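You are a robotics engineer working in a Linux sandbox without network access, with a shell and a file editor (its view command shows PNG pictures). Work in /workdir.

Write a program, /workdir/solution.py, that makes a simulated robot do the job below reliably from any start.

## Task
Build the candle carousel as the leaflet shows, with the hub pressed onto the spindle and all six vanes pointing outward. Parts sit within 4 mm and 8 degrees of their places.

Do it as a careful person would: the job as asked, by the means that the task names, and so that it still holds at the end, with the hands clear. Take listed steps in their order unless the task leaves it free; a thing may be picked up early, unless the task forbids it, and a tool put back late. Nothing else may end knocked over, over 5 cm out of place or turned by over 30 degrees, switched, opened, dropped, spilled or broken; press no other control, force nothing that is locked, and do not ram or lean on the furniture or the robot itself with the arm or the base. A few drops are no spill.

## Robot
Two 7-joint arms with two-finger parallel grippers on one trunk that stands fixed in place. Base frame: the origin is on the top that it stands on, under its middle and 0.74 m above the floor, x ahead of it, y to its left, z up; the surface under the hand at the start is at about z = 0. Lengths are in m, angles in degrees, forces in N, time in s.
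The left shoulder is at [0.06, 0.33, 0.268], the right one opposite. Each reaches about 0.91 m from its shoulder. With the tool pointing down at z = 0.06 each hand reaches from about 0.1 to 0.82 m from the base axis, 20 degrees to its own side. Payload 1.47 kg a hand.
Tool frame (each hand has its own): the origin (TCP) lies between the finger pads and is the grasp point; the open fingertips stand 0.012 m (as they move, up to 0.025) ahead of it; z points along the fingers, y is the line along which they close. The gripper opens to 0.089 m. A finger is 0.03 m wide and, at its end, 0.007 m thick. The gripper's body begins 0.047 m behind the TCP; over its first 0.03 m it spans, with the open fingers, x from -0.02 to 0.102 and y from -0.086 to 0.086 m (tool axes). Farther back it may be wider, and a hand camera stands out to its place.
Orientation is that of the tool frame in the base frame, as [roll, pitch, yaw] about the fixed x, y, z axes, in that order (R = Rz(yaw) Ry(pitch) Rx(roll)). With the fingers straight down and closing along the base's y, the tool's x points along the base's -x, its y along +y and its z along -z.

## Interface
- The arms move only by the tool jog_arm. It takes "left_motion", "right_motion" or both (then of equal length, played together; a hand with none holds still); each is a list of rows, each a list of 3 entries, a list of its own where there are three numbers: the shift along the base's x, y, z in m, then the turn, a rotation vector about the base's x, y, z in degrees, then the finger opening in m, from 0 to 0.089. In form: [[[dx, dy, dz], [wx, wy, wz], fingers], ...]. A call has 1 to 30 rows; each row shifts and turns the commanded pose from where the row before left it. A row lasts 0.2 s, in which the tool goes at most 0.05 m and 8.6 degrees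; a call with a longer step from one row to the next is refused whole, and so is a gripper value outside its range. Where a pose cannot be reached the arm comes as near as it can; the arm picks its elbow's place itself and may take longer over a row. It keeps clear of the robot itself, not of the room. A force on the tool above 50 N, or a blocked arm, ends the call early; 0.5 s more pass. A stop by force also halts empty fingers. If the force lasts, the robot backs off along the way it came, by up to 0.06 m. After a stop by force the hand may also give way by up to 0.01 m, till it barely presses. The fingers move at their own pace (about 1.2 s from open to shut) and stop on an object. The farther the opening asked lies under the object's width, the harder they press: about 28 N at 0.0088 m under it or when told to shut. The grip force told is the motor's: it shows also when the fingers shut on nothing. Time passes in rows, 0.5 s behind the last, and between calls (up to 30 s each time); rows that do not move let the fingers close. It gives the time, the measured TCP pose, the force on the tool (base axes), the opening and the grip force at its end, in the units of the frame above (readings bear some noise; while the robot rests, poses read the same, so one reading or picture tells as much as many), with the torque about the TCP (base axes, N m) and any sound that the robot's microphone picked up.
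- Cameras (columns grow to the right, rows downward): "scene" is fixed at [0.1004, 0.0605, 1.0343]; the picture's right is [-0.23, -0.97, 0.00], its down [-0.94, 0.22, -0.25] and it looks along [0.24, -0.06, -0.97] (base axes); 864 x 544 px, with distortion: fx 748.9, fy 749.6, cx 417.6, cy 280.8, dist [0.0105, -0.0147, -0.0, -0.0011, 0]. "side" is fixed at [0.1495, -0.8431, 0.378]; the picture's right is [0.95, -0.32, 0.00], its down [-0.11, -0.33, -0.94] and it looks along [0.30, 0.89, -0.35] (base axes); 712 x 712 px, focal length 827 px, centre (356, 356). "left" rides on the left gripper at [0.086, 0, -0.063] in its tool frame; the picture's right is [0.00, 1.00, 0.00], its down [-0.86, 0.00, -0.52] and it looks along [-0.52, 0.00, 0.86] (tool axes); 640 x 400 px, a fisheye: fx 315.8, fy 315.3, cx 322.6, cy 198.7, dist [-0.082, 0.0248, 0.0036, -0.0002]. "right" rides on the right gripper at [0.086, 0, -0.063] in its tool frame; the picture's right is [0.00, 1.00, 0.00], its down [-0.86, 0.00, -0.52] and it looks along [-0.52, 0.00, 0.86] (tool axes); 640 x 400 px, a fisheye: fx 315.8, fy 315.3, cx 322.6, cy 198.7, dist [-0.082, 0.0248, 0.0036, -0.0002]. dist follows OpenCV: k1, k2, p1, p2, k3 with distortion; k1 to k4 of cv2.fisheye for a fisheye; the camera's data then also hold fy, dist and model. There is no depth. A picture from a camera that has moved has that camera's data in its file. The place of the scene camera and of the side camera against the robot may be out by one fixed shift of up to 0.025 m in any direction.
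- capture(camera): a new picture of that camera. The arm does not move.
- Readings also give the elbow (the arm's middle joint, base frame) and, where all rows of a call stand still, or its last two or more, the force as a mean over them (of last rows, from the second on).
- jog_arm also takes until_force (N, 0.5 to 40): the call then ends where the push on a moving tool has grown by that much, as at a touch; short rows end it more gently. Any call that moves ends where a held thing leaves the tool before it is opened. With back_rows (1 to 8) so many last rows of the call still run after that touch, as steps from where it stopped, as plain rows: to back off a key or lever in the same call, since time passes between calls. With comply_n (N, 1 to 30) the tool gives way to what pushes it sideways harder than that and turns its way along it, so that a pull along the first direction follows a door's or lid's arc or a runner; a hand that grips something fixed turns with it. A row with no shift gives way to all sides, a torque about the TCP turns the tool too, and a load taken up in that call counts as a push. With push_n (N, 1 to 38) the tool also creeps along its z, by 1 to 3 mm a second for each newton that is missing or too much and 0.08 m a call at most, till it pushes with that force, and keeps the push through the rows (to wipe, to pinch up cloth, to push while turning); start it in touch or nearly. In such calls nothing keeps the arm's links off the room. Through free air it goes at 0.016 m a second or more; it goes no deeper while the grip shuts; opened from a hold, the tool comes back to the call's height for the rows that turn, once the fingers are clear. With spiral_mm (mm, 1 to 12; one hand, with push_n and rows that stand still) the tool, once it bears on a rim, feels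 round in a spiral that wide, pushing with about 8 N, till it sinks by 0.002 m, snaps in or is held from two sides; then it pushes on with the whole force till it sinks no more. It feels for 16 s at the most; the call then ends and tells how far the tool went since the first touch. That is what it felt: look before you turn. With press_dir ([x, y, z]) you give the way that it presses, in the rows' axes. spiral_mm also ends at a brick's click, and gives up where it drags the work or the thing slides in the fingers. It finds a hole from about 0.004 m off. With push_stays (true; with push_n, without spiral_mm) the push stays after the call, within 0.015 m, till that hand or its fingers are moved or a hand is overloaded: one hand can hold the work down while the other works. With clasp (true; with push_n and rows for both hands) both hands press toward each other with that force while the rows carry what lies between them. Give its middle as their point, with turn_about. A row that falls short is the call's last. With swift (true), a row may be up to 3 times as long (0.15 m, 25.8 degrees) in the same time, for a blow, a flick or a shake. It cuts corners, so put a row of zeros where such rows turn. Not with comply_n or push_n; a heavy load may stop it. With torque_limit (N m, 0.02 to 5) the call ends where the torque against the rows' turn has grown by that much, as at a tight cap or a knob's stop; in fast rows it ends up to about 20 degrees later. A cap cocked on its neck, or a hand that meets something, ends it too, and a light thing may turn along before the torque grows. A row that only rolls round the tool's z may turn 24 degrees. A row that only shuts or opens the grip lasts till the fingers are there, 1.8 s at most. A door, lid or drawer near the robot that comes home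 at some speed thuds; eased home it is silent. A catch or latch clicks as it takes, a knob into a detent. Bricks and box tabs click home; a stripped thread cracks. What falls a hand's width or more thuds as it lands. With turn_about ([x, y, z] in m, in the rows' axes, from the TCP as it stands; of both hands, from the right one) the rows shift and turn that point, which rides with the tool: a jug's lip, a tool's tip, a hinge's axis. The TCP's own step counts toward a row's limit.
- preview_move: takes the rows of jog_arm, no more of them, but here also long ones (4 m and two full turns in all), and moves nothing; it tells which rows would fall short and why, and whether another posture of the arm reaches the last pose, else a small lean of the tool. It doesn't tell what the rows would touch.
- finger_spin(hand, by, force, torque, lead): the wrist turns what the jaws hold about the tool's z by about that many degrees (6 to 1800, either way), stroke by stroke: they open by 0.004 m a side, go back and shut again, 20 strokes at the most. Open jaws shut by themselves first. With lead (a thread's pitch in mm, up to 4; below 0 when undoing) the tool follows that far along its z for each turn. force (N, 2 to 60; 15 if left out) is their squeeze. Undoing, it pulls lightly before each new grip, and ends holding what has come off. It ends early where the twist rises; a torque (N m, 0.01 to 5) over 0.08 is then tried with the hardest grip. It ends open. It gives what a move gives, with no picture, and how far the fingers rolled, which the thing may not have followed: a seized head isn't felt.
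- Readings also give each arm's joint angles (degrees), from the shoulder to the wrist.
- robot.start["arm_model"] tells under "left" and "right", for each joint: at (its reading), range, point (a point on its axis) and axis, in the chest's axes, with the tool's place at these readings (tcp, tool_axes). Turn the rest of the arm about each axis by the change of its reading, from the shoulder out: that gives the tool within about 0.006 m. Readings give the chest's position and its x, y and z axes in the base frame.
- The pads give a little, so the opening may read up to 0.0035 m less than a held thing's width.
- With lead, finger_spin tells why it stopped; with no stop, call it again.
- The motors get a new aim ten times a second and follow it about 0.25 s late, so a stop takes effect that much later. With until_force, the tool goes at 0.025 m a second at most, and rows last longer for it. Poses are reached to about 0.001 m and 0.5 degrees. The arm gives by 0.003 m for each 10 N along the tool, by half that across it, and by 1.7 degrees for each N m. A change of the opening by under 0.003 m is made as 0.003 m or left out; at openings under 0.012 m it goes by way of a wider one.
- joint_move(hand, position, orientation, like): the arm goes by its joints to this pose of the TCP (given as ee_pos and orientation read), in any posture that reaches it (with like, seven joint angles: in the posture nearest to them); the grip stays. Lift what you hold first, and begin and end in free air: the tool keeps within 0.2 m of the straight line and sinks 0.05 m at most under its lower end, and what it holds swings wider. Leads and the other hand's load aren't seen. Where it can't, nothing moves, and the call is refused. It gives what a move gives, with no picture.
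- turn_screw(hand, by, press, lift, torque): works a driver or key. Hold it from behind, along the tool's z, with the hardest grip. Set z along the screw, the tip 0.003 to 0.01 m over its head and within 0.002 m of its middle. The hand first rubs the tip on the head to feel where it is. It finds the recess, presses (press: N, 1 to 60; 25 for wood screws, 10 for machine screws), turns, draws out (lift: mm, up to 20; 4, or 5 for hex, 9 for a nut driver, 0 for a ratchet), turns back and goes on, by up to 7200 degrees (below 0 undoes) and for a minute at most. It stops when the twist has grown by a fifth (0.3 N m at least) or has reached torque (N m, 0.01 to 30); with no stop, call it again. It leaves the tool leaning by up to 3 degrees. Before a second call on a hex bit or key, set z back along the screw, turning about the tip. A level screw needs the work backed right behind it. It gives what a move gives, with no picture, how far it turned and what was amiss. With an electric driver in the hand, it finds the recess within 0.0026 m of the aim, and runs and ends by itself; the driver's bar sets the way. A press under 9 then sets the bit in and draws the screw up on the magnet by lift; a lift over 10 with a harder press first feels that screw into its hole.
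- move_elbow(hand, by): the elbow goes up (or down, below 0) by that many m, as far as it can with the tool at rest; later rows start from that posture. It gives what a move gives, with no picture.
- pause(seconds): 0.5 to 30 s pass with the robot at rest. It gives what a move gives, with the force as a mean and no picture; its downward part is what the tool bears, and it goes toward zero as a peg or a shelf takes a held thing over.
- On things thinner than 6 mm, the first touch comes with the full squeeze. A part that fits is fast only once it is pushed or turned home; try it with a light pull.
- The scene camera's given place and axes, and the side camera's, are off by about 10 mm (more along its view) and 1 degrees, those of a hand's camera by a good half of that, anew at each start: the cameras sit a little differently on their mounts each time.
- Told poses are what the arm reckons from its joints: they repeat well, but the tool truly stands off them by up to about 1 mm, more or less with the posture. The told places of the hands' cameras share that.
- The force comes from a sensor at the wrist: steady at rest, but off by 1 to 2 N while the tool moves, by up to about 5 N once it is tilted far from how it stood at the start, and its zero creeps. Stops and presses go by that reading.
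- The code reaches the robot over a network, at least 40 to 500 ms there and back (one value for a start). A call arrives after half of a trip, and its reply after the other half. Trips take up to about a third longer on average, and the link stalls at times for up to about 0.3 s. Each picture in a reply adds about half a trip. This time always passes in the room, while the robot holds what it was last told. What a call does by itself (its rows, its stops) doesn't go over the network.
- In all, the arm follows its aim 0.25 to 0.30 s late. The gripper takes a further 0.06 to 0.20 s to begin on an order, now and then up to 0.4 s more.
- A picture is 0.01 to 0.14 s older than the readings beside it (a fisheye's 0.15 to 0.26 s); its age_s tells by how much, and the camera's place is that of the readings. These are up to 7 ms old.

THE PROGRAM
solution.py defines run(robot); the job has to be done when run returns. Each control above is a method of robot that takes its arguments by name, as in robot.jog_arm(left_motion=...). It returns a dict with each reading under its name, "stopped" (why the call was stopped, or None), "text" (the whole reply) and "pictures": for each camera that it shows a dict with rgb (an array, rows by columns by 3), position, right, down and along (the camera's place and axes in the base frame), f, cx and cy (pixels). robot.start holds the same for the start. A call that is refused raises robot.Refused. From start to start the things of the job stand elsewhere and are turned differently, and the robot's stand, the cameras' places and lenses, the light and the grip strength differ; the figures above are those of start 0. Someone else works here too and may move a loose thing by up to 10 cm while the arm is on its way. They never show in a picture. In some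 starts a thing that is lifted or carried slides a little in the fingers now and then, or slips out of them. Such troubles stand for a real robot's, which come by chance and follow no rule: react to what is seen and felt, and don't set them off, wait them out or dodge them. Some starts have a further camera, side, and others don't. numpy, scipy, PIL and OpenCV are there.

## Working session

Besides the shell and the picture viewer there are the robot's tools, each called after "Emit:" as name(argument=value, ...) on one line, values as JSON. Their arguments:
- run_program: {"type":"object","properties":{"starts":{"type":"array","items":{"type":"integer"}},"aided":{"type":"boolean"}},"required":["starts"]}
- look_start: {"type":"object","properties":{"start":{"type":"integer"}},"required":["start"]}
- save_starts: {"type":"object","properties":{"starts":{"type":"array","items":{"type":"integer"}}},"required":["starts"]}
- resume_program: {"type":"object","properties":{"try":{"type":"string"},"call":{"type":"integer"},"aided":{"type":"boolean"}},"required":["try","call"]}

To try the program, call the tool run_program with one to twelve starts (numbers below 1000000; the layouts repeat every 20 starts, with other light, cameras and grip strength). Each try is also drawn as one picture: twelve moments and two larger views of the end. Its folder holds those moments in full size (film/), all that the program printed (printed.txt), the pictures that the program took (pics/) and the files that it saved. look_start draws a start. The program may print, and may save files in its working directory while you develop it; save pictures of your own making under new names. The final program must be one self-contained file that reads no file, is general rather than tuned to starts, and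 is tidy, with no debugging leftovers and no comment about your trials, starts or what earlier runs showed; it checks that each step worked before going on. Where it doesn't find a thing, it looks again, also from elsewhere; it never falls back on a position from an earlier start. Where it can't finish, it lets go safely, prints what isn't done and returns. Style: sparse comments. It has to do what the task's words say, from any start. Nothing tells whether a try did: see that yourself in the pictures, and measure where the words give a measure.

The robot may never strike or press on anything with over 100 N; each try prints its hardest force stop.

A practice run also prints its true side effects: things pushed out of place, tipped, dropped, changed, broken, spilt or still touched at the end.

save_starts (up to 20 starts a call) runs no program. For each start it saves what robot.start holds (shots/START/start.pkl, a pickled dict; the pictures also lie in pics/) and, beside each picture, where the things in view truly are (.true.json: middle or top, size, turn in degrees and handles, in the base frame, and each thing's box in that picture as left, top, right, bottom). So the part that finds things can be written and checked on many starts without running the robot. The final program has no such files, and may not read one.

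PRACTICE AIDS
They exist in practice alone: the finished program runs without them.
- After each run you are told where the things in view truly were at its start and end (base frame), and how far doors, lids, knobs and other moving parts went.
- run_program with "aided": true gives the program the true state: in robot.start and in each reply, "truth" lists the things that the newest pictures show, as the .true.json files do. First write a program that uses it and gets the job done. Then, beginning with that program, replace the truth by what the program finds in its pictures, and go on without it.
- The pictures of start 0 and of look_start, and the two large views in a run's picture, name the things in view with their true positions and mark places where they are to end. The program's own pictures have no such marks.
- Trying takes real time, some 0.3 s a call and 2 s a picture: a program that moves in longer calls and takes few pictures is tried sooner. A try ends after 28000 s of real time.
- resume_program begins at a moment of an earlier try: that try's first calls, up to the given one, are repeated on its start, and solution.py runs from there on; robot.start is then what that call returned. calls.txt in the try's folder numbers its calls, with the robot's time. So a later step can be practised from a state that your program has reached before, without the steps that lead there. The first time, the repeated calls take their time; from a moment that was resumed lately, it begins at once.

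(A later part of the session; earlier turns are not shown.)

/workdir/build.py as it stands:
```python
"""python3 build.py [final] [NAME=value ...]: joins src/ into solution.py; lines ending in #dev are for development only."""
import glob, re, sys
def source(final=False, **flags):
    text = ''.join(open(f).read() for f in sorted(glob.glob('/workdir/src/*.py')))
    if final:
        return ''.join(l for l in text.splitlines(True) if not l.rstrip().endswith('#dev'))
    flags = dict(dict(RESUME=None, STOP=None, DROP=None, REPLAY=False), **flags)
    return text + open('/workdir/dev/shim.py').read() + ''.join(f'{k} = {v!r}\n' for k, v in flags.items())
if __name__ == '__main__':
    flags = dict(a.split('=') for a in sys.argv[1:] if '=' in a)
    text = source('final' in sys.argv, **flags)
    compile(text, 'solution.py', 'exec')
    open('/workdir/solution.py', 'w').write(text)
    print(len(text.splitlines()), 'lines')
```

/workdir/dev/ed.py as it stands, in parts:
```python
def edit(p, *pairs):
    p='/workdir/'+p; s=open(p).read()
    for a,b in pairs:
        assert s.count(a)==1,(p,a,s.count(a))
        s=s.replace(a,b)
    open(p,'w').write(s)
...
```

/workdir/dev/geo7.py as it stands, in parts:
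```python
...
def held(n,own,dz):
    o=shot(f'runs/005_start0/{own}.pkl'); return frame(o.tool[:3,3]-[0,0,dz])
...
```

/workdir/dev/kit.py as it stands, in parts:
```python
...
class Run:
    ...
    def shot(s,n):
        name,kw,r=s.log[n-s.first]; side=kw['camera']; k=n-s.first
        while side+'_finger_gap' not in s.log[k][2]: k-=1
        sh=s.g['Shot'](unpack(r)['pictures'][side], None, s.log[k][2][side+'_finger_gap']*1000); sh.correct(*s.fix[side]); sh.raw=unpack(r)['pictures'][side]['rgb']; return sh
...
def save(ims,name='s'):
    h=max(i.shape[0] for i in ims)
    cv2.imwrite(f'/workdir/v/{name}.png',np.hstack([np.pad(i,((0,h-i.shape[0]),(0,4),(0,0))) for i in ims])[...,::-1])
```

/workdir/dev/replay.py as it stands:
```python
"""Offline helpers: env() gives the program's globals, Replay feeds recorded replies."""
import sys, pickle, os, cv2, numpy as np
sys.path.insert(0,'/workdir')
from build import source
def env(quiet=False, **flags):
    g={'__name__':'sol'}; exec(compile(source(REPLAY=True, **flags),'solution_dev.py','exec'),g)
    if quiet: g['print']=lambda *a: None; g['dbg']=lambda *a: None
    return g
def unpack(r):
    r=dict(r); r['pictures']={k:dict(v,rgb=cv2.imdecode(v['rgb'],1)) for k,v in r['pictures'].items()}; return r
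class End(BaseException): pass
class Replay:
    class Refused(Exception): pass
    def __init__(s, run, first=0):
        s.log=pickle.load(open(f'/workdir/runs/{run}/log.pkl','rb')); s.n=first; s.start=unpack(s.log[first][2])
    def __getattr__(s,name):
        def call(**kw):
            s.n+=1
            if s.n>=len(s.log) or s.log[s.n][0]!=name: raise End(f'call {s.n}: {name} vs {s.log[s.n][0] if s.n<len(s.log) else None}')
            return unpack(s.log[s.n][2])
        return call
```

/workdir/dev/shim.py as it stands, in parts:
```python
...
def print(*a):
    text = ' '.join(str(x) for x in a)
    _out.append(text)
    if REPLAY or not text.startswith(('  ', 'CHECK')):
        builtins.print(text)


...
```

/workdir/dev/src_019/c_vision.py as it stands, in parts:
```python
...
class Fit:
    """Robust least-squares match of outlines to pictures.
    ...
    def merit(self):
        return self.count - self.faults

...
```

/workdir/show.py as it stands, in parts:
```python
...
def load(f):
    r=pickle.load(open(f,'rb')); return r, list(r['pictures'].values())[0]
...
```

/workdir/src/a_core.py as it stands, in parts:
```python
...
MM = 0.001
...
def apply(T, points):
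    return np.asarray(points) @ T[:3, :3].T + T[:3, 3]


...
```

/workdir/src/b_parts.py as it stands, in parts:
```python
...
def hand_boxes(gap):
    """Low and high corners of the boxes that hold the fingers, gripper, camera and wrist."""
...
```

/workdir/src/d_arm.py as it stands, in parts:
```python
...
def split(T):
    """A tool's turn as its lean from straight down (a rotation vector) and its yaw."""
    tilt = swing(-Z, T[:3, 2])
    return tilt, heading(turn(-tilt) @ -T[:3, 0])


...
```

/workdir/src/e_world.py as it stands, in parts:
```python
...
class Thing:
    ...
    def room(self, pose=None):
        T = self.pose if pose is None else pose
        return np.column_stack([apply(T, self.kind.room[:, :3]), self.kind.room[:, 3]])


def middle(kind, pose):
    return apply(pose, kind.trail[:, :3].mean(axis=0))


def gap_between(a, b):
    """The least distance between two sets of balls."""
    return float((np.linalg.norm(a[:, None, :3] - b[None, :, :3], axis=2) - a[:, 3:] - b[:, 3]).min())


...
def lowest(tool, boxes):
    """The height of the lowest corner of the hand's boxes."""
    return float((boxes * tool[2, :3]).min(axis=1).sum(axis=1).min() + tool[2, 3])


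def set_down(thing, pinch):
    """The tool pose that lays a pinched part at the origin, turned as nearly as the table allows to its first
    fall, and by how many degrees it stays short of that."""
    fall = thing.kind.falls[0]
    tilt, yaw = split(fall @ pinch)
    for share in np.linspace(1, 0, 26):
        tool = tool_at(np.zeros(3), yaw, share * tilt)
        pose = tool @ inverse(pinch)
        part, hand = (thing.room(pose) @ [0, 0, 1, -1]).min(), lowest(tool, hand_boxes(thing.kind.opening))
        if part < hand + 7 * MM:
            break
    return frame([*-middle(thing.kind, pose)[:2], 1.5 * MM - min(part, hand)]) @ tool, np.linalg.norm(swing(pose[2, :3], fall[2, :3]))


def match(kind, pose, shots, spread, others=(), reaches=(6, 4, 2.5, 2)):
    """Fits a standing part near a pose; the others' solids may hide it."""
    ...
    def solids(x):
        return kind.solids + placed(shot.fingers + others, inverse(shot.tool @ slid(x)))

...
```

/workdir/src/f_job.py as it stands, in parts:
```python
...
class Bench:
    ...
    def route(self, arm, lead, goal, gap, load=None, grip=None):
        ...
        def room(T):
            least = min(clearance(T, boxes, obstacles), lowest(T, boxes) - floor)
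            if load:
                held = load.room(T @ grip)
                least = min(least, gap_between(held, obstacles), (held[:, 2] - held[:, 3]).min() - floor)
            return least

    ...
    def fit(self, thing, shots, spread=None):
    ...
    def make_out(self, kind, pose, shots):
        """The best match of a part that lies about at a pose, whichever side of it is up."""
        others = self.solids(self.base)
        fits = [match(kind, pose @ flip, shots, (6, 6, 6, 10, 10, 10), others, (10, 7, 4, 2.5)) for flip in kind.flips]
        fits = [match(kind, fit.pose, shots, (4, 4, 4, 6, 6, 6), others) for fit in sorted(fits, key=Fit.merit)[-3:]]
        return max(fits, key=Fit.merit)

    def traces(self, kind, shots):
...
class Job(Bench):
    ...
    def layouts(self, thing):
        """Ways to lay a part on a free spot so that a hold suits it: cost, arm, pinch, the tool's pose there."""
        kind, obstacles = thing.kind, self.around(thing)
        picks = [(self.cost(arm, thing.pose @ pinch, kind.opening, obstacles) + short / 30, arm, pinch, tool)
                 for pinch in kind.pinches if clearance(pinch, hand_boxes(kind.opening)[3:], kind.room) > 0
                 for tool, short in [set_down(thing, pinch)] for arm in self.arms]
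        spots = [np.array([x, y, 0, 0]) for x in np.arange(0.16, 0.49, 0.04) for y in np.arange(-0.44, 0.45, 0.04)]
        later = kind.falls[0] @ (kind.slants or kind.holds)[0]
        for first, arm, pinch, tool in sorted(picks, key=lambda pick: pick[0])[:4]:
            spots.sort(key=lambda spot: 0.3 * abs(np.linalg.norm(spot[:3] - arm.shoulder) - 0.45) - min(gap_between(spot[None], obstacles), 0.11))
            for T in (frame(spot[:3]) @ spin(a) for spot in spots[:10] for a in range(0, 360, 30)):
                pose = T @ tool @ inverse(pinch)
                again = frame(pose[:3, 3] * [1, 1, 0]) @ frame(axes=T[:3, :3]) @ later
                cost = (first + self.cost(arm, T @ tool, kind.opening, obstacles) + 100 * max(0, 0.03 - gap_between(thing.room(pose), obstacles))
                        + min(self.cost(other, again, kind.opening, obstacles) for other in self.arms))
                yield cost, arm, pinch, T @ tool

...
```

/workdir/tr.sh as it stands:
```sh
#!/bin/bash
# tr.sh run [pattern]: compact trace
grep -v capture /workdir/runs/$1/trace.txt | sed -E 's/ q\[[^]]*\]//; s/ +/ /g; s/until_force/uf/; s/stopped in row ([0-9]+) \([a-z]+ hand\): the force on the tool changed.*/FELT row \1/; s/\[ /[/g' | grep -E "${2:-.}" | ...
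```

```bash
cd /workdir/dev; rm -f fits/*; (time python3 t21.py vane 0 1 3 > /tmp/a.txt 2>&1) 2>&1 | grep real & python3 t21.py vane 6 13 17 > /tmp/b.txt 2>&1; wait; cat /tmp/a.txt; echo; cat /tmp/b.txt; echo; python3 t20.py vane | tail -1
```

```text
real	2m18.272s
van22 r0 p22 z42.0 0.86/0.54>0.94; van83 r-82 p-8 z5.8 0.83/0.54>0.88; van145 r157 p-28 z13.4 0.71/0.61>0.81; van169 r169 p-0 z12.5 0.87/0.53>0.86; 
BAD 1 vane tilt 169 z 12 | 0.83 (false 0.53) [ 0. -1.  0.] 169 | fit [-0. -3. -9.] 12 0.84 13s
van83 r-82 p-8 z5.9 0.79/0.53>0.87; van138 r137 p-1 z10.8 0.81/0.55>0.89; van55 r-53 p-18 z10.5 0.84/0.55>0.77; 
BAD 3 vane tilt 83 z 12 | 0.55 (false 0.55) [ 61. 186.  -2.] 35 | fit [ 61. 185.  -1.] 26 0.42 14s

van169 r169 p0 z13.2 0.86/0.49>0.69; van149 r156 p19 z37.6 0.73/0.49>0.81; van37 r-26 p27 z41.4 0.81/0.49>0.83; van160 r159 p0 z32.7 0.87/0.50>0.82; van169 r168 p0 z12.0 0.81/0.50>0.73; 
BAD 13 vane tilt 6 z 26 | 0.57 (false 0.50) [ 4. -2. -3.] 72 | fit [10. -2. -8.] 22 0.43 16s
van36 r-34 p10 z36.1 0.92/0.56>0.87; van169 r169 p-0 z12.4 0.72/0.56>0.79; van38 r-26 p28 z44.1 0.67/0.56>0.68; 
87 rms [0.74 0.61 0.91 1.05 0.68 0.6  1.47 1.67] max [1.85 1.62 2.78 5.22 1.59 1.62 5.29 5.65]
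```

```bash
cd /workdir/dev; cat > /tmp/e1.py <<'E'
from ed import *
edit('src/f_job.py',
 ("""        others = self.solids(self.base)
        fits = [match(kind, pose @ flip, shots, (6, 6, 6, 10, 10, 10), others, (10, 7, 4, 2.5)) for flip in kind.flips]
        fits = [match(kind, fit.pose, shots, (4, 4, 4, 6, 6, 6), others) for fit in sorted(fits, key=Fit.merit)[-3:]]
        return max(fits, key=Fit.merit)
""", """        def merit(fit):
            return fit.merit() + 8 * min(0, bottom(kind, fit.pose) / MM + 3)

        others, opposite = self.solids(self.base), kind.flips[len(kind.flips) // 2]
        fits = [match(kind, pose @ flip, shots, (6, 6, 6, 10, 10, 10), others, (10, 7, 4, 2.5)) for flip in kind.flips]
        poses = [fit.pose for fit in sorted(fits, key=merit)[-3:]]
        return max((match(kind, T, shots, (4, 4, 4, 6, 6, 6), others) for T in poses + [poses[-1] @ opposite]), key=merit)
"""),
 ("(held[:, 2] - held[:, 3]).min() - floor)", "bottom(load.kind, T @ grip) - floor)"),
 ("""                held = load.room(T @ grip)
                least = min(least, gap_between(held, obstacles),""", """                least = min(least, gap_between(load.room(T @ grip), obstacles),"""),
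 ("+ short / 30,", "+ short / 20,"))
edit('src/e_world.py',
 ("def gap_between(a, b):", """def bottom(kind, pose):
    return float((apply(pose, kind.room[:, :3])[:, 2] - kind.room[:, 3]).min())


def gap_between(a, b):"""),
 ("(thing.room(pose) @ [0, 0, 1, -1]).min(), lowest(tool, hand_boxes(thing.kind.opening))", "bottom(kind, pose), lowest(tool, hand_boxes(kind.opening))"),
 ("def set_down(thing, pinch):", "def set_down(kind, pinch):"),
 ("fall = thing.kind.falls[0]", "fall = kind.falls[0]"),
 ("middle(thing.kind, pose)[:2]", "middle(kind, pose)[:2]"))
edit('src/f_job.py', ("set_down(thing, pinch)", "set_down(kind, pinch)"))
E
PYTHONPATH=. python3 /tmp/e1.py; (python3 t21.py vane 0 1 3 > /tmp/a.txt 2>&1) & python3 t22.py 1 > /tmp/b.txt 2>&1; wait; cat /tmp/a.txt; echo; cat /tmp/b.txt
```

```text
van22 r0 p22 z42.0 0.86/0.52>0.94; van83 r-82 p-8 z5.8 0.83/0.52>0.88; van145 r157 p-28 z13.4 0.71/0.52>0.81; van169 r169 p-0 z12.5 0.87/0.52>0.86; van169 r167 p1 z13.6 0.83/0.52>0.76; van83 r-82 p-8 z5.9 0.79/0.52>0.87; van138 r137 p-1 z10.8 0.81/0.46>0.89; van55 r-53 p-18 z10.5 0.84/0.46>0.77; van55 r-53 p-18 z10.5 0.54/0.46>0.77c; van55 r-53 p-18 z10.5 0.54/0.46>0.82c; 
pillar 90 [0.38 0.23] direct left 7.2 pick 6.8 tilt 30 | lay left 4.6 pinch [12] tilt 0->0 lean 90 low 2 [ 0.16 -0.16] False 3s
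spindle 103 [0.31 0.13] direct right 0.7 pick 0.0 tilt 43 | lay right 0.0 pinch [3] tilt 13->13 lean 103 low 1 [ 0.48 -0.44] True 3s
taper 90 [0.24 0.28] direct right 7.0 pick 6.3 tilt 45 | lay right 0.0 pinch [14] tilt 20->20 lean 90 low 2 [ 0.48 -0.44] True 4s
taper 0 [0.41 0.29] direct right 1.1 pick 0.3 tilt 45 | lay left 6.8 pinch [15] tilt 70->20 lean 90 low 2 [0.36 0.44] False 3s
hub 90 [0.21 0.11] direct right 9.5 pick 8.9 tilt 75 | lay right 2.3 pinch [298] tilt 31->42 lean 38 low 4 [0.16 0.16] True 3s
hub 146 [0.18 0.14] direct right 716.1 pick 715.1 tilt 131 | lay right 2.2 pinch [295] tilt 33->77 lean 43 low 5 [0.2  0.16] True 3s
vane 27 [ 0.46 -0.28] direct right 2.2 pick 1.7 tilt 33 | lay right 0.3 pinch [32] tilt 25->25 lean 27 low 2 [0.16 0.16] True 2s
vane 169 [ 0.47 -0.32] direct right 995.5 pick 995.1 tilt 169 | lay right 3.9 pinch [10] tilt 26->72 lean 93 low 2 [0.2  0.16] True 2s
vane 169 [ 0.46 -0.11] direct right 999.9 pick 999.1 tilt 169 | lay right 4.5 pinch [18] tilt 11->79 lean 101 low 7 [0.16 0.16] True 2s
vane 83 [ 0.2  -0.31] direct left 130.4 pick 129.5 tilt 81 | lay right 5.6 pinch [26] tilt 24->71 lean 26 low 2 [ 0.48 -0.44] True 2s
vane 140 [ 0.2  -0.26] direct right 864.6 pick 863.1 tilt 140 | lay left 6.2 pinch [1] tilt 20->75 lean 49 low 8 [0.16 0.12] True 3s
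```

```bash
cd /workdir; python3 build.py DROP=xtv STOP=14; rm -rf dev/src_021; cp -r src dev/src_021
```

```text
1901 lines
```

Emit:
run_program(starts=[141,146,147,148,149,150], aided=true)

```text
start 141: the program ran to its end; ended at 1019 s after 631 calls; force stops 0; side effects: none; picture: runs/021_start141/film.png
truly, at the start (base frame, m): carousel base middle [0.326, -0.022, 0.02], turned -88.0 degrees; pillar middle [0.44, 0.385, 0.094], turned -90.0 degrees; pillar middle [0.44, 0.335, 0.094], turned -90.0 degrees; beeswax taper middle [0.44, 0.28, 0.044], turned -90.0 degrees; beeswax taper middle [0.44, 0.238, 0.044], turned -90.0 degrees; beeswax taper middle [0.44, 0.196, 0.044], turned -90.0 degrees; beeswax taper middle [0.44, 0.154, 0.044], turned -90.0 degrees; tree spindle middle [0.295, 0.35, 0.114], turned -90.0 degrees; top bridge middle [0.282, 0.244, 0.006], turned -13.0 degrees; vane middle [0.273, -0.206, 0.026], turned -90.0 degrees; vane middle [0.335, -0.206, 0.026], turned -90.0 degrees; vane middle [0.397, -0.206, 0.026], turned -90.0 degrees; vane middle [0.273, -0.348, 0.026], turned -90.0 degrees; vane middle [0.335, -0.348, 0.026], turned -90.0 degrees; vane middle [0.397, -0.348, 0.026], turned -90.0 degrees; vane hub middle [0.249, 0.136, 0.021], turned -106.0 degrees
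truly, at the end (base frame, m): carousel base middle [0.326, -0.022, 0.02], turned -88.0 degrees; pillar middle [0.324, 0.041, 0.096], turned -148.0 degrees; pillar middle [0.329, -0.083, 0.096], turned -148.0 degrees; beeswax taper middle [0.387, -0.077, 0.062], turned -148.0 degrees; beeswax taper middle [0.266, 0.034, 0.062], turned -163.0 degrees; beeswax taper middle [0.271, -0.082, 0.062], turned -133.0 degrees; beeswax taper middle [0.383, 0.038, 0.062], turned -122.0 degrees; tree spindle middle [0.327, -0.021, 0.116], turned -161.0 degrees; top bridge middle [0.327, -0.021, 0.172], turned -88.0 degrees; vane middle [0.341, 0.042, 0.224], turned 78.0 degrees; vane middle [0.266, -0.041, 0.225], turned -162.0 degrees; vane middle [0.376, -0.064, 0.224], turned -42.0 degrees; vane middle [0.279, 0.022, 0.225], turned 138.0 degrees; vane middle [0.315, -0.085, 0.225], turned -102.0 degrees; vane middle [0.389, -0.001, 0.224], turned 18.0 degrees; vane hub middle [0.328, -0.021, 0.223], turned -102.0 degrees
Setback: DEV DROP spindle
Setback: DEV DROP taper
Setback: DEV DROP vane
The carousel is built.
calls 631 pics 145 wall 979 cpu 104

start 146: the program ran to its end; ended at 1581 s after 882 calls; force stops 0; side effects: none; picture: runs/021_start146/film.png
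truly, at the start (base frame, m): carousel base middle [0.317, -0.017, 0.02], turned -99.0 degrees; pillar middle [0.44, 0.385, 0.094], turned -90.0 degrees; pillar middle [0.44, 0.335, 0.094], turned -90.0 degrees; beeswax taper middle [0.44, 0.28, 0.044], turned -90.0 degrees; beeswax taper middle [0.44, 0.238, 0.044], turned -90.0 degrees; beeswax taper middle [0.44, 0.196, 0.044], turned -90.0 degrees; beeswax taper middle [0.44, 0.154, 0.044], turned -90.0 degrees; tree spindle middle [0.295, 0.35, 0.114], turned -90.0 degrees; top bridge middle [0.235, 0.201, 0.006], turned -31.0 degrees; vane middle [0.273, -0.206, 0.026], turned -90.0 degrees; vane middle [0.335, -0.206, 0.026], turned -90.0 degrees; vane middle [0.397, -0.206, 0.026], turned -90.0 degrees; vane middle [0.273, -0.348, 0.026], turned -90.0 degrees; vane middle [0.335, -0.348, 0.026], turned -90.0 degrees; vane middle [0.397, -0.348, 0.026], turned -90.0 degrees; vane hub middle [0.131, 0.059, 0.021], turned -91.0 degrees
truly, at the end (base frame, m): carousel base middle [0.317, -0.017, 0.02], turned -99.0 degrees; pillar middle [0.328, 0.044, 0.096], turned -145.0 degrees; pillar middle [0.307, -0.078, 0.096], turned -146.0 degrees; beeswax taper middle [0.25, -0.065, 0.062], turned 156.0 degrees; beeswax taper middle [0.27, 0.05, 0.062], turned 79.0 degrees; beeswax taper middle [0.384, 0.031, 0.062], turned -39.0 degrees; beeswax taper middle [0.365, -0.083, 0.062], turned -40.0 degrees; tree spindle middle [0.318, -0.017, 0.116], turned -141.0 degrees; top bridge middle [0.318, -0.017, 0.172], turned 81.0 degrees; vane middle [0.325, 0.047, 0.225], turned 85.0 degrees; vane middle [0.26, -0.044, 0.225], turned -155.0 degrees; vane middle [0.372, -0.055, 0.224], turned -35.0 degrees; vane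 middle [0.378, 0.009, 0.224], turned 25.0 degrees; vane middle [0.313, -0.082, 0.224], turned -95.0 degrees; vane middle [0.266, 0.02, 0.225], turned 145.0 degrees; vane hub middle [0.319, -0.018, 0.223], turned -95.0 degrees
Setback: DEV DROP spindle
Setback: DEV DROP taper
Setback: no hand could bring the taper to its place as it lay
Setback: the fingers missed the taper
Setback: DEV DROP vane
Setback: stopped in row 11 (right hand): the arm was blocked; the commanded pose is now the measured one
Setback: no hand could bring the vane to its place as it lay
The carousel is built.
calls 882 pics 204 wall 1486 cpu 151

start 147: the program ran to its end; ended at 1418 s after 822 calls; force stops 0; side effects: none; picture: runs/021_start147/film.png
truly, at the start (base frame, m): carousel base middle [0.375, -0.009, 0.02], turned -97.0 degrees; pillar middle [0.44, 0.385, 0.094], turned -90.0 degrees; pillar middle [0.44, 0.335, 0.094], turned -90.0 degrees; beeswax taper middle [0.44, 0.28, 0.044], turned -90.0 degrees; beeswax taper middle [0.44, 0.238, 0.044], turned -90.0 degrees; beeswax taper middle [0.44, 0.196, 0.044], turned -90.0 degrees; beeswax taper middle [0.44, 0.154, 0.044], turned -90.0 degrees; tree spindle middle [0.295, 0.35, 0.114], turned -90.0 degrees; top bridge middle [0.321, 0.258, 0.006], turned 1.0 degrees; vane middle [0.273, -0.206, 0.026], turned -90.0 degrees; vane middle [0.335, -0.206, 0.026], turned -90.0 degrees; vane middle [0.397, -0.206, 0.026], turned -90.0 degrees; vane middle [0.273, -0.348, 0.026], turned -90.0 degrees; vane middle [0.335, -0.348, 0.026], turned -90.0 degrees; vane middle [0.397, -0.348, 0.026], turned -90.0 degrees; vane hub middle [0.168, 0.132, 0.021], turned -97.0 degrees
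truly, at the end (base frame, m): carousel base middle [0.375, -0.009, 0.02], turned -97.0 degrees; pillar middle [0.383, 0.053, 0.096], turned -142.0 degrees; pillar middle [0.368, -0.071, 0.096], turned -8.0 degrees; beeswax taper middle [0.44, 0.041, 0.062], turned -22.0 degrees; beeswax taper middle [0.325, 0.056, 0.062], turned -143.0 degrees; beeswax taper middle [0.31, -0.06, 0.062], turned -24.0 degrees; beeswax taper middle [0.426, -0.074, 0.062], turned -37.0 degrees; tree spindle middle [0.376, -0.009, 0.116], turned -144.0 degrees; top bridge middle [0.376, -0.009, 0.172], turned -97.0 degrees; vane middle [0.359, -0.071, 0.225], turned -106.0 degrees; vane middle [0.44, 0.006, 0.224], turned 14.0 degrees; vane middle [0.314, -0.024, 0.225], turned -166.0 degrees; vane middle [0.332, 0.038, 0.225], turned 134.0 degrees; vane middle [0.422, -0.056, 0.224], turned -46.0 degrees; vane middle [0.395, 0.053, 0.225], turned 74.0 degrees; vane hub middle [0.377, -0.009, 0.223], turned -106.0 degrees
Setback: DEV DROP pillar
Setback: no hand could bring the pillar to its place as it lay
Setback: DEV DROP taper
Setback: the fingers met something on their way to the vane
Setback: DEV DROP vane
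Setback: no hand could bring the vane to its place as it lay
The carousel is built.
calls 822 pics 191 wall 1340 cpu 142

start 148: the program ran to its end; ended at 1135 s after 678 calls; force stops 0; side effects: none; picture: runs/021_start148/film.png
truly, at the start (base frame, m): carousel base middle [0.351, -0.008, 0.02], turned -82.0 degrees; pillar middle [0.44, 0.385, 0.094], turned -90.0 degrees; pillar middle [0.44, 0.335, 0.094], turned -90.0 degrees; beeswax taper middle [0.44, 0.28, 0.044], turned -90.0 degrees; beeswax taper middle [0.44, 0.238, 0.044], turned -90.0 degrees; beeswax taper middle [0.44, 0.196, 0.044], turned -90.0 degrees; beeswax taper middle [0.44, 0.154, 0.044], turned -90.0 degrees; tree spindle middle [0.295, 0.35, 0.114], turned -90.0 degrees; top bridge middle [0.324, 0.256, 0.006], turned 17.0 degrees; vane middle [0.273, -0.206, 0.026], turned -90.0 degrees; vane middle [0.335, -0.206, 0.026], turned -90.0 degrees; vane middle [0.397, -0.206, 0.026], turned -90.0 degrees; vane middle [0.273, -0.348, 0.026], turned -90.0 degrees; vane middle [0.335, -0.348, 0.026], turned -90.0 degrees; vane middle [0.397, -0.348, 0.026], turned -90.0 degrees; vane hub middle [0.258, 0.153, 0.021], turned -86.0 degrees
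truly, at the end (base frame, m): carousel base middle [0.351, -0.008, 0.02], turned -82.0 degrees; pillar middle [0.342, 0.053, 0.096], turned -142.0 degrees; pillar middle [0.36, -0.07, 0.096], turned -142.0 degrees; beeswax taper middle [0.44, 0.28, 0.044], turned -90.0 degrees; beeswax taper middle [0.44, 0.238, 0.044], turned -90.0 degrees; beeswax taper middle [0.44, 0.196, 0.044], turned -90.0 degrees; beeswax taper middle [0.44, 0.154, 0.044], turned -90.0 degrees; tree spindle middle [0.382, 0.054, 0.036], turned 172.0 degrees; top bridge middle [0.324, 0.256, 0.006], turned 17.0 degrees; vane middle [0.273, -0.206, 0.026], turned -90.0 degrees; vane middle [0.335, -0.206, 0.026], turned -90.0 degrees; vane middle [0.397, -0.206, 0.026], turned -90.0 degrees; vane middle [0.273, -0.348, 0.026], turned -90.0 degrees; vane middle [0.335, -0.348, 0.026], turned -90.0 degrees; vane middle [0.397, -0.348, 0.026], turned -90.0 degrees; vane hub middle [0.258, 0.153, 0.021], turned -86.0 degrees
Setback: DEV DROP spindle
Setback: no hand could bring the spindle to its place as it lay
Setback: no hand could bring the spindle to its place as it lay
Setback: no hand could bring the spindle to its place as it lay
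Setback: no hand could bring the spindle to its place as it lay
Setback: no hand could bring the spindle to its place as it lay
Setback: no hand could bring the spindle to its place as it lay
Setback: no hand could bring the spindle to its place as it lay
Setback: no hand could bring the spindle to its place as it lay
Setback: no hand could bring the spindle to its place as it lay
Setback: no hand could bring the spindle to its place as it lay
Setback: no hand could bring the spindle to its place as it lay
Setback: no hand could bring the spindle to its place as it lay
Setback: no hand could bring the spindle to its place as it lay
RuntimeError: dev stop
calls 678 pics 188 wall 1092 cpu 247

start 149: the program ran to its end; ended at 1193 s after 649 calls; force stops 0; side effects: none; picture: runs/021_start149/film.png
truly, at the start (base frame, m): carousel base middle [0.308, -0.015, 0.02], turned -95.0 degrees; pillar middle [0.44, 0.385, 0.094], turned -90.0 degrees; pillar middle [0.44, 0.335, 0.094], turned -90.0 degrees; beeswax taper middle [0.44, 0.28, 0.044], turned -90.0 degrees; beeswax taper middle [0.44, 0.238, 0.044], turned -90.0 degrees; beeswax taper middle [0.44, 0.196, 0.044], turned -90.0 degrees; beeswax taper middle [0.44, 0.154, 0.044], turned -90.0 degrees; tree spindle middle [0.295, 0.35, 0.114], turned -90.0 degrees; top bridge middle [0.313, 0.229, 0.006], turned -11.0 degrees; vane middle [0.273, -0.206, 0.026], turned -90.0 degrees; vane middle [0.335, -0.206, 0.026], turned -90.0 degrees; vane middle [0.397, -0.206, 0.026], turned -90.0 degrees; vane middle [0.273, -0.348, 0.026], turned -90.0 degrees; vane middle [0.335, -0.348, 0.026], turned -90.0 degrees; vane middle [0.397, -0.348, 0.026], turned -90.0 degrees; vane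 hub middle [0.215, 0.143, 0.021], turned -87.0 degrees
truly, at the end (base frame, m): carousel base middle [0.308, -0.015, 0.02], turned -95.0 degrees; pillar middle [0.303, -0.076, 0.096], turned -155.0 degrees; pillar middle [0.313, 0.047, 0.096], turned -140.0 degrees; beeswax taper middle [0.44, 0.28, 0.044], turned -90.0 degrees; beeswax taper middle [0.44, 0.238, 0.044], turned -90.0 degrees; beeswax taper middle [0.44, 0.196, 0.044], turned -90.0 degrees; beeswax taper middle [0.44, 0.154, 0.044], turned -90.0 degrees; tree spindle middle [0.128, 0.403, 0.026], turned -112.0 degrees; top bridge middle [0.313, 0.229, 0.006], turned -11.0 degrees; vane middle [0.273, -0.206, 0.026], turned -90.0 degrees; vane middle [0.335, -0.206, 0.026], turned -90.0 degrees; vane middle [0.397, -0.206, 0.026], turned -90.0 degrees; vane middle [0.273, -0.348, 0.026], turned -90.0 degrees; vane middle [0.335, -0.348, 0.026], turned -90.0 degrees; vane middle [0.397, -0.348, 0.026], turned -90.0 degrees; vane hub middle [0.215, 0.143, 0.021], turned -87.0 degrees
Setback: DEV DROP spindle
Setback: the left camera cannot be brought into place
Setback: the left camera cannot be brought into place
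Setback: the left camera cannot be brought into place
Setback: the left camera cannot be brought into place
Setback: the left camera cannot be brought into place
Setback: the left camera cannot be brought into place
Setback: the left camera cannot be brought into place
Setback: the left camera cannot be brought into place
Setback: the left camera cannot be brought into place
Setback: the left camera cannot be brought into place
Setback: the left camera cannot be brought into place
Setback: the left camera cannot be brought into place
Setback: the left camera cannot be brought into place
RuntimeError: dev stop
calls 649 pics 185 wall 1125 cpu 253

start 150: the program ran to its end; ended at 1087 s after 674 calls; force stops 0; side effects: none; picture: runs/021_start150/film.png
truly, at the start (base frame, m): carousel base middle [0.308, -0.025, 0.02], turned -94.0 degrees; pillar middle [0.44, 0.385, 0.094], turned -90.0 degrees; pillar middle [0.44, 0.335, 0.094], turned -90.0 degrees; beeswax taper middle [0.44, 0.28, 0.044], turned -90.0 degrees; beeswax taper middle [0.44, 0.238, 0.044], turned -90.0 degrees; beeswax taper middle [0.44, 0.196, 0.044], turned -90.0 degrees; beeswax taper middle [0.44, 0.154, 0.044], turned -90.0 degrees; tree spindle middle [0.295, 0.35, 0.114], turned -90.0 degrees; top bridge middle [0.255, 0.249, 0.006], turned -2.0 degrees; vane middle [0.273, -0.206, 0.026], turned -90.0 degrees; vane middle [0.335, -0.206, 0.026], turned -90.0 degrees; vane middle [0.397, -0.206, 0.026], turned -90.0 degrees; vane middle [0.273, -0.348, 0.026], turned -90.0 degrees; vane middle [0.335, -0.348, 0.026], turned -90.0 degrees; vane middle [0.397, -0.348, 0.026], turned -90.0 degrees; vane hub middle [0.18, 0.148, 0.021], turned -69.0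 degrees
truly, at the end (base frame, m): carousel base middle [0.308, -0.025, 0.02], turned -94.0 degrees; pillar middle [0.304, -0.088, 0.096], turned -154.0 degrees; pillar middle [0.312, 0.036, 0.096], turned -139.0 degrees; beeswax taper middle [0.44, 0.28, 0.044], turned -90.0 degrees; beeswax taper middle [0.44, 0.238, 0.044], turned -90.0 degrees; beeswax taper middle [0.44, 0.196, 0.044], turned -90.0 degrees; beeswax taper middle [0.44, 0.154, 0.044], turned -90.0 degrees; tree spindle middle [0.343, 0.069, 0.036], turned 156.0 degrees; top bridge middle [0.255, 0.249, 0.006], turned -2.0 degrees; vane middle [0.273, -0.206, 0.026], turned -90.0 degrees; vane middle [0.335, -0.206, 0.026], turned -90.0 degrees; vane middle [0.397, -0.206, 0.026], turned -90.0 degrees; vane middle [0.273, -0.348, 0.026], turned -90.0 degrees; vane middle [0.335, -0.348, 0.026], turned -90.0 degrees; vane middle [0.397, -0.348, 0.026], turned -90.0 degrees; vane hub middle [0.18, 0.148, 0.021], turned -69.0 degrees
Setback: DEV DROP spindle
Setback: no hand could bring the spindle to its place as it lay
Setback: no hand could bring the spindle to its place as it lay
Setback: no hand could bring the spindle to its place as it lay
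Setback: no hand could bring the spindle to its place as it lay
Setback: no hand could bring the spindle to its place as it lay
Setback: no hand could bring the spindle to its place as it lay
Setback: no hand could bring the spindle to its place as it lay
Setback: no hand could bring the spindle to its place as it lay
Setback: no hand could bring the spindle to its place as it lay
Setback: no hand could bring the spindle to its place as it lay
Setback: no hand could bring the spindle to its place as it lay
Setback: no hand could bring the spindle to its place as it lay
Setback: no hand could bring the spindle to its place as it lay
RuntimeError: dev stop
calls 674 pics 188 wall 1056 cpu 252
```

```bash
cd /workdir; for s in 148 150 149; do W=175 ./tr.sh 021_start$s 'track|trace s|plan spindle|lay out|preview' | sed -E 's/ x \[[^]]*\]//' | sed -n 2,14p | awk 'NR<5 || /lay out/ || NR==13' | head -7; echo; done; python3 - <<'E'
import cv2,glob,numpy as np
ims=[cv2.imread(sorted(glob.glob(f'/workdir/runs/021_start{s}/pics/*scene.png'))[-1]) for s in (148,150,149)]
cv2.imwrite('/workdir/v/s.png',np.hstack([cv2.resize(i[100:544,0:560],None,fx=.9,fy=.9) for i in ims]))
E
```

```text
 trace spindle: score 0.68 n 269 [383.07 161.07 49.03] yaw 81.0 lean [-83.41 0.89] TRUE[-0.1 -2.2 0.4] yaw 172.0 tilt 96
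 tracked spindle: score 0.70 n 214 [384.36 164.25 44.6 ] yaw 77.8 lean [-85.11 1.48] TRUE[0.5 0.7 -0.8] yaw 172.0 tilt 96
 plan spindle right cost 6.84 [386. -22.35 46.96] yaw 73.2 lean [50.43 11.18] [332.37 -10.81 191.46] yaw -171.8 lean [6.43 -44.54]
 lay out spindle right cost 6.35 [381.7 11.29 49.6 ] yaw 89.0 lean [4.88 -0.08] [444.27 -460.63 39.6 ] yaw 30.0 lean [6.5 -11.26] [576.04 -384.55 56.25] yaw 30.0 lean [-38.5 6
 lay out spindle right cost 6.35 [381.21 -16.61 47.22] yaw 89.0 lean [4.88 -0.08] [445.73 -499.35 33.3 ] yaw 60.0 lean [11.26 -6.5 ] [535.45 -343.96 56.25] yaw 60.0 lean [-66.
 lay out spindle right cost 6.43 [381.21 -16.61 47.22] yaw -91.0 lean [4.88 -0.08] [445.73 -499.35 33.3 ] yaw -120.0 lean [11.26 -6.5 ] [535.45 -343.96 56.25] yaw 60.0 lean [-
 lay out spindle right cost 6.47 [381.7 11.29 49.6 ] yaw -91.0 lean [4.88 -0.08] [459.37 -435.73 39.6 ] yaw -120.0 lean [11.26 -6.5 ] [535.45 -303.96 56.25] yaw 60.0 lean [-66

 trace spindle: score 0.64 n 271 [366.14 173.78 48.79] yaw 41.7 lean [-80.06 17.71] TRUE[-0.4 -1.6 -2.5] yaw 156.0 tilt 96
 tracked spindle: score 0.64 n 193 [365.95 175.31 44.53] yaw 31.4 lean [-82.99 18.16] TRUE[-0.5 -0.7 -1.1] yaw 156.0 tilt 96
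 plan spindle right cost 6.48 [341.1 -2.51 42.52] yaw 54.6 lean [45.13 32.35] [327.12 -27.86 184.96] yaw -4.0 lean [3.95 59.91]
 lay out spindle right cost 6.35 [333.25 25.85 49.1 ] yaw 77.7 lean [4.93 -1.08] [444.27 -460.63 39.6 ] yaw 30.0 lean [6.5 -11.26] [576.04 -384.55 56.25] yaw 30.0 lean [-38.5 
 lay out spindle right cost 6.35 [327.29 -1.4 46.64] yaw 77.7 lean [4.93 -1.08] [445.73 -499.35 33.3 ] yaw 60.0 lean [11.26 -6.5 ] [535.45 -343.96 56.25] yaw 60.0 lean [-66.68
 lay out spindle left cost 8.11 [327.29 -1.4 46.64] yaw -102.3 lean [4.93 -1.08] [200. 508.53 33.3 ] yaw 90.0 lean [-13. 0.] [200. 329.1 56.25] yaw -90.0 lean [77. -0.]
 lay out spindle right cost 6.83 [327.29 -1.4 46.64] yaw -102.3 lean [4.93 -1.08] [445.73 -499.35 33.3 ] yaw -120.0 lean [11.26 -6.5 ] [535.45 -343.96 56.25] yaw 60.0 lean [-6

 trace spindle: score 0.73 n 318 [231.26 378.17 50.81] yaw 45.5 lean [18.05 74.48] TRUE[-0.8 0.4 -0.6] yaw -112.0 tilt 103
 trace spindle: score 0.72 n 322 [230.79 378.83 49.66] yaw 60.1 lean [17.64 75.1 ] TRUE[-1.6 0.4 -0.8] yaw -112.0 tilt 103
 trace spindle: score 0.73 n 325 [231.02 379.06 50.14] yaw 54.7 lean [17.65 74.77] TRUE[-1.2 0.7 -0.9] yaw -112.0 tilt 103
 trace spindle: score 0.70 n 309 [231.24 378.53 50.09] yaw 57.5 lean [17.53 75.18] TRUE[-1.2 -0.1 -0.3] yaw -112.0 tilt 103
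 trace spindle: score 0.75 n 334 [232.55 378.28 51.57] yaw 52.8 lean [17.33 75.08] TRUE[0.1 -0.6 0.9] yaw -112.0 tilt 103
```

View /workdir/v/s.png

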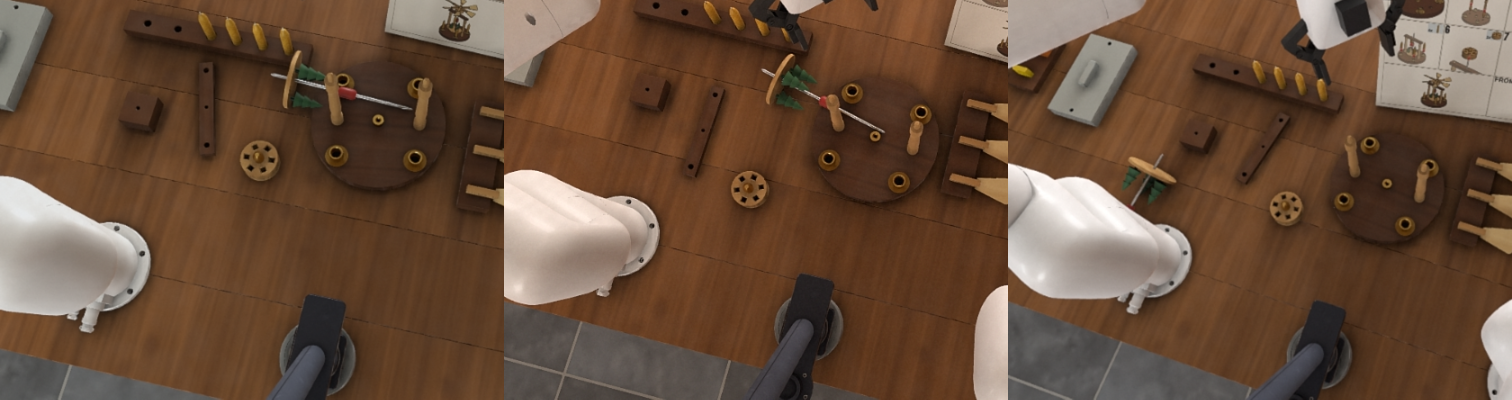

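```bash
cd /workdir; W=200 ./tr.sh 021_start147 | grep -B7 'fingers met' | sed -E 's/ x \[[^]]*\]//'; echo; W=200 ./tr.sh 021_start146 | grep -B9 'fingers missed' | sed -E 's/ x \[[^]]*\]//'; echo; grep -v capture runs/021_start146/trace.txt | grep -B6 'Setback: stopped' | sed -E 's/ x \[[^]]*\]//; s/ +/ /g' | cut -c1-220
```

```text
CHECKPOINT 495
 plan vane right cost 0.42 [396.48 -186.83 56.08] yaw 90.2 lean [22.74 -0.8 ] [334.51 -20.35 255.84] yaw 14.4 lean [4.93 -19.1 ]
 #499 t860 jog r 26r p[397.3 -185.9 110.3] o[179. -22.7 34.2] F[0.8 0.9 0. ] gap 22.7/0 e0.56 
 vane: score 0.82 n 42 [396.54 -160.7 27.98] yaw -90.0 lean [1.72 -0.67] TRUE[-0.5 -0.7 1. ] yaw -90.0 tilt 3
 #501 t863 jog r 9r p[397.1 -185.8 95.3] o[179.1 -21.9 90. ] F[0.8 0.5 -0.1] gap 22.7/0 e0.57 
 #502 t866 jog r 8r {'uf': 8} p[397.2 -185. 55.6] o[179.2 -21.8 90.4] F[1. 0.6 -0.1] gap 22.7/0 e0.56 FELT row 8
 #503 t868 jog r 5r p[396.3 -185.3 95.4] o[179.1 -21.9 90.4] F[0.8 0.6 -0.5] gap 22.7/0 e0.57 
Setback: the fingers met something on their way to the vane

 #412 t749 jog l 10r p[390.4 479.9 360.6] o[-180. -0.1 -50. ] F[-0.1 0. -0.4] gap 88.8/0 e0.56 
 #416 t757 jog r 30r p[307.8 220.5 159.7] o[179.5 -44.9 17.6] F[-2.7 0.5 -0.1] gap 31.6/0 e0.47 
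 #417 t759 jog r 3r p[307.6 220.3 84.4] o[179.5 -45. 17.7] F[-2.5 0.6 -0.2] gap 32.0/0 e0.44 
 taper: score 1.00 n 52 [339.31 272.06 7.29] yaw -120.4 lean [77.26 -45.4 ] TRUE[0. -0.4 0.6] yaw -30.0 tilt 90
 #419 t762 jog r 8r p[306.7 219. 70.2] o[179.8 -44.7 59.5] F[-0.6 -0.9 -0.1] gap 32.0/0 e0.47 
 #420 t764 jog r 9r {'uf': 8} p[312.4 226. 43. ] o[179.8 -46.3 59.7] F[-0.6 -1. 0.1] gap 32.0/0 e0.44 the right forearm leant on something, up to 42 N hardest press of base, trunk or arm so far: 41 N
 taper: score 1.00 n 110 [339.36 272.14 7.5 ] yaw -120.2 lean [77.61 -45.43] TRUE[0.2 -0.4 0.5] yaw -30.0 tilt 90
 #422 t766 jog r 2r p[312.1 225.4 41.8] o[179.7 -46.2 59.8] F[-0.7 -0.8 -0.2] gap 32.0/0 e0.44 the right forearm leant on something, up to 42 N hardest press of base, trunk or arm so far: 42 N
 #423 t768 jog r 1r p[310.7 224.4 39.7] o[179.6 -46.1 59.8] F[-0.6 -0.7 -0.1] gap 9.6/0 e0.44 the right forearm leant on something, up to 38 N hardest press of base, trunk or arm so far: 42 N
Setback: the fingers missed the taper

 #702 t1250 jog r 17r p[ 484.3 -284.6 149.6] o[-179.9 3. 120. ] F[-1.3 0.1 0.2] gap 88.8/0 q[ -11 -3 18 134 -3 48 -111] e0.56 hardest press of base, trunk or arm so far: 42 N
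 tracked vane: score 0.75 n 238 [ 524.24 -307.48 12.02] yaw 155.1 lean [ 9.24 -4.16] TRUE[-0.4 -0. -0.3] yaw 155.0 tilt 169
CHECKPOINT 704
 plan vane right cost 997.78 [ 509.34 -295.52 -13.43] yaw -24.9 lean [ 9.24 -4.16] [286.34 1.67 251.85] yaw -33.3 lean [ 0.59 -0.44]
 lay out vane right cost 2.66 [ 517.13 -322.89 36.4 ] yaw 64.7 lean [ 63.62 -29.53] [ 453.45 -439.38 38.47] yaw 44.4 lean [-35.81 21.48] [ 435.86 -462.32 31.6 ] yaw 140.8 lean [ 59.8 -51.42]
 #708 t1258 jog r 11r p[ 518.6 -323.8 94.5] o[179.3 -69.2 121.8] F[ 2.6 -2.3 2.8] gap 22.8/0 q[ -32 52 18 82 29 102 -144] e0.41 the right wrist leant on something, up to 24 N hardest press of base, trunk or arm so far: 4
Setback: stopped in row 11 (right hand): the arm was blocked; the commanded pose is now the measured one
```

```bash
cd /workdir/dev; cat > t26.py <<'E'
from kit import *
g=env(True); R=Run(g,sys.argv[1]); M=R.log[0][2]['arm_model']
def fk(side,q):
    m=M[side]; T=np.eye(4); P=[];Ax=[]
    for p,a,at,x in zip(m['point'],m['axis'],m['at'],q):
        p=np.array(p);a=np.array(a); P.append(g['apply'](T,p)); Ax.append(T[:3,:3]@a)
        T=T@g['frame'](p,g['turn'](a*(x-at)))@g['frame'](-p)
    return np.array(P+[g['apply'](T,m['tcp'])])+[0,0,.268],np.array(Ax)
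if __name__=='__main__':
  for n in map(int,sys.argv[2:]):
    name,kw,r=R.log[n]; side='left' if 'left_motion' in kw else 'right'; P,Ax=fk(side,r[side+'_joint angles'])
    print(n,r[side+'_joint angles']); print(np.round(P[[1,3,4,6,7]]*1000).tolist(), 'ax5',Ax[4],'ax6',Ax[5]); print([l for l in r['text'].split('\n') if 'leant' in l], list(r.keys())[-8:])
E
python3 t26.py 021_start146 420 708; grep -l leant ../runs/*/trace.txt; ls ../runs/021_start146/film;  python3 - <<'E'
from kit import *
g=env(True); R=Run(g,'021_start146')
save([np.clip(R.shot(n).raw*1.3,0,255).astype(np.uint8) for n in (421,703)])
E
```

```text
420 [-78.5, -46.4, 136.1, 126.0, -27.3, -33.8, 50.8]
[[60.0, -330.0, 268.0], [48.0, -89.0, 443.0], [255.0, 14.0, 179.0], [257.0, 133.0, 146.0], [312.0, 226.0, 43.0]] ax5 [ 0.55  0.09 -0.83] ax6 [-0.82 -0.14 -0.56]
['the right forearm leant on something, up to 42 N'] ['right_elbow', "right joints allow a turn about the tool's z of", 'the right forearm leant on something, up to 42 N', 'chest position', 'chest axes', 'hardest press of base, trunk or arm so far', 'truth', 'pictures']
708 [-32.2, 51.8, 17.6, 82.3, 28.9, 102.5, -144.0]
[[60.0, -330.0, 268.0], [290.0, -456.0, 410.0], [588.0, -526.0, 239.0], [591.0, -444.0, 148.0], [519.0, -324.0, 95.0]] ax5 [ 0.74 -0.11 -0.66] ax6 [0.58 0.6  0.55]
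['the right wrist leant on something, up to 24 N'] ['the right wrist leant on something, up to 24 N', 'chest position', 'chest axes', 'hardest press of base, trunk or arm so far', 'stops so far', 'stopped in row 11 (right hand)', 'truth', 'pictures']
../runs/021_start146/trace.txt
00_0s.png
01_42s.png
02_113s.png
03_164s.png
04_228s.png
05_372s.png
06_518s.png
07_797s.png
08_937s.png
09_1098s.png
10_1370s.png
11_1581s.png
```

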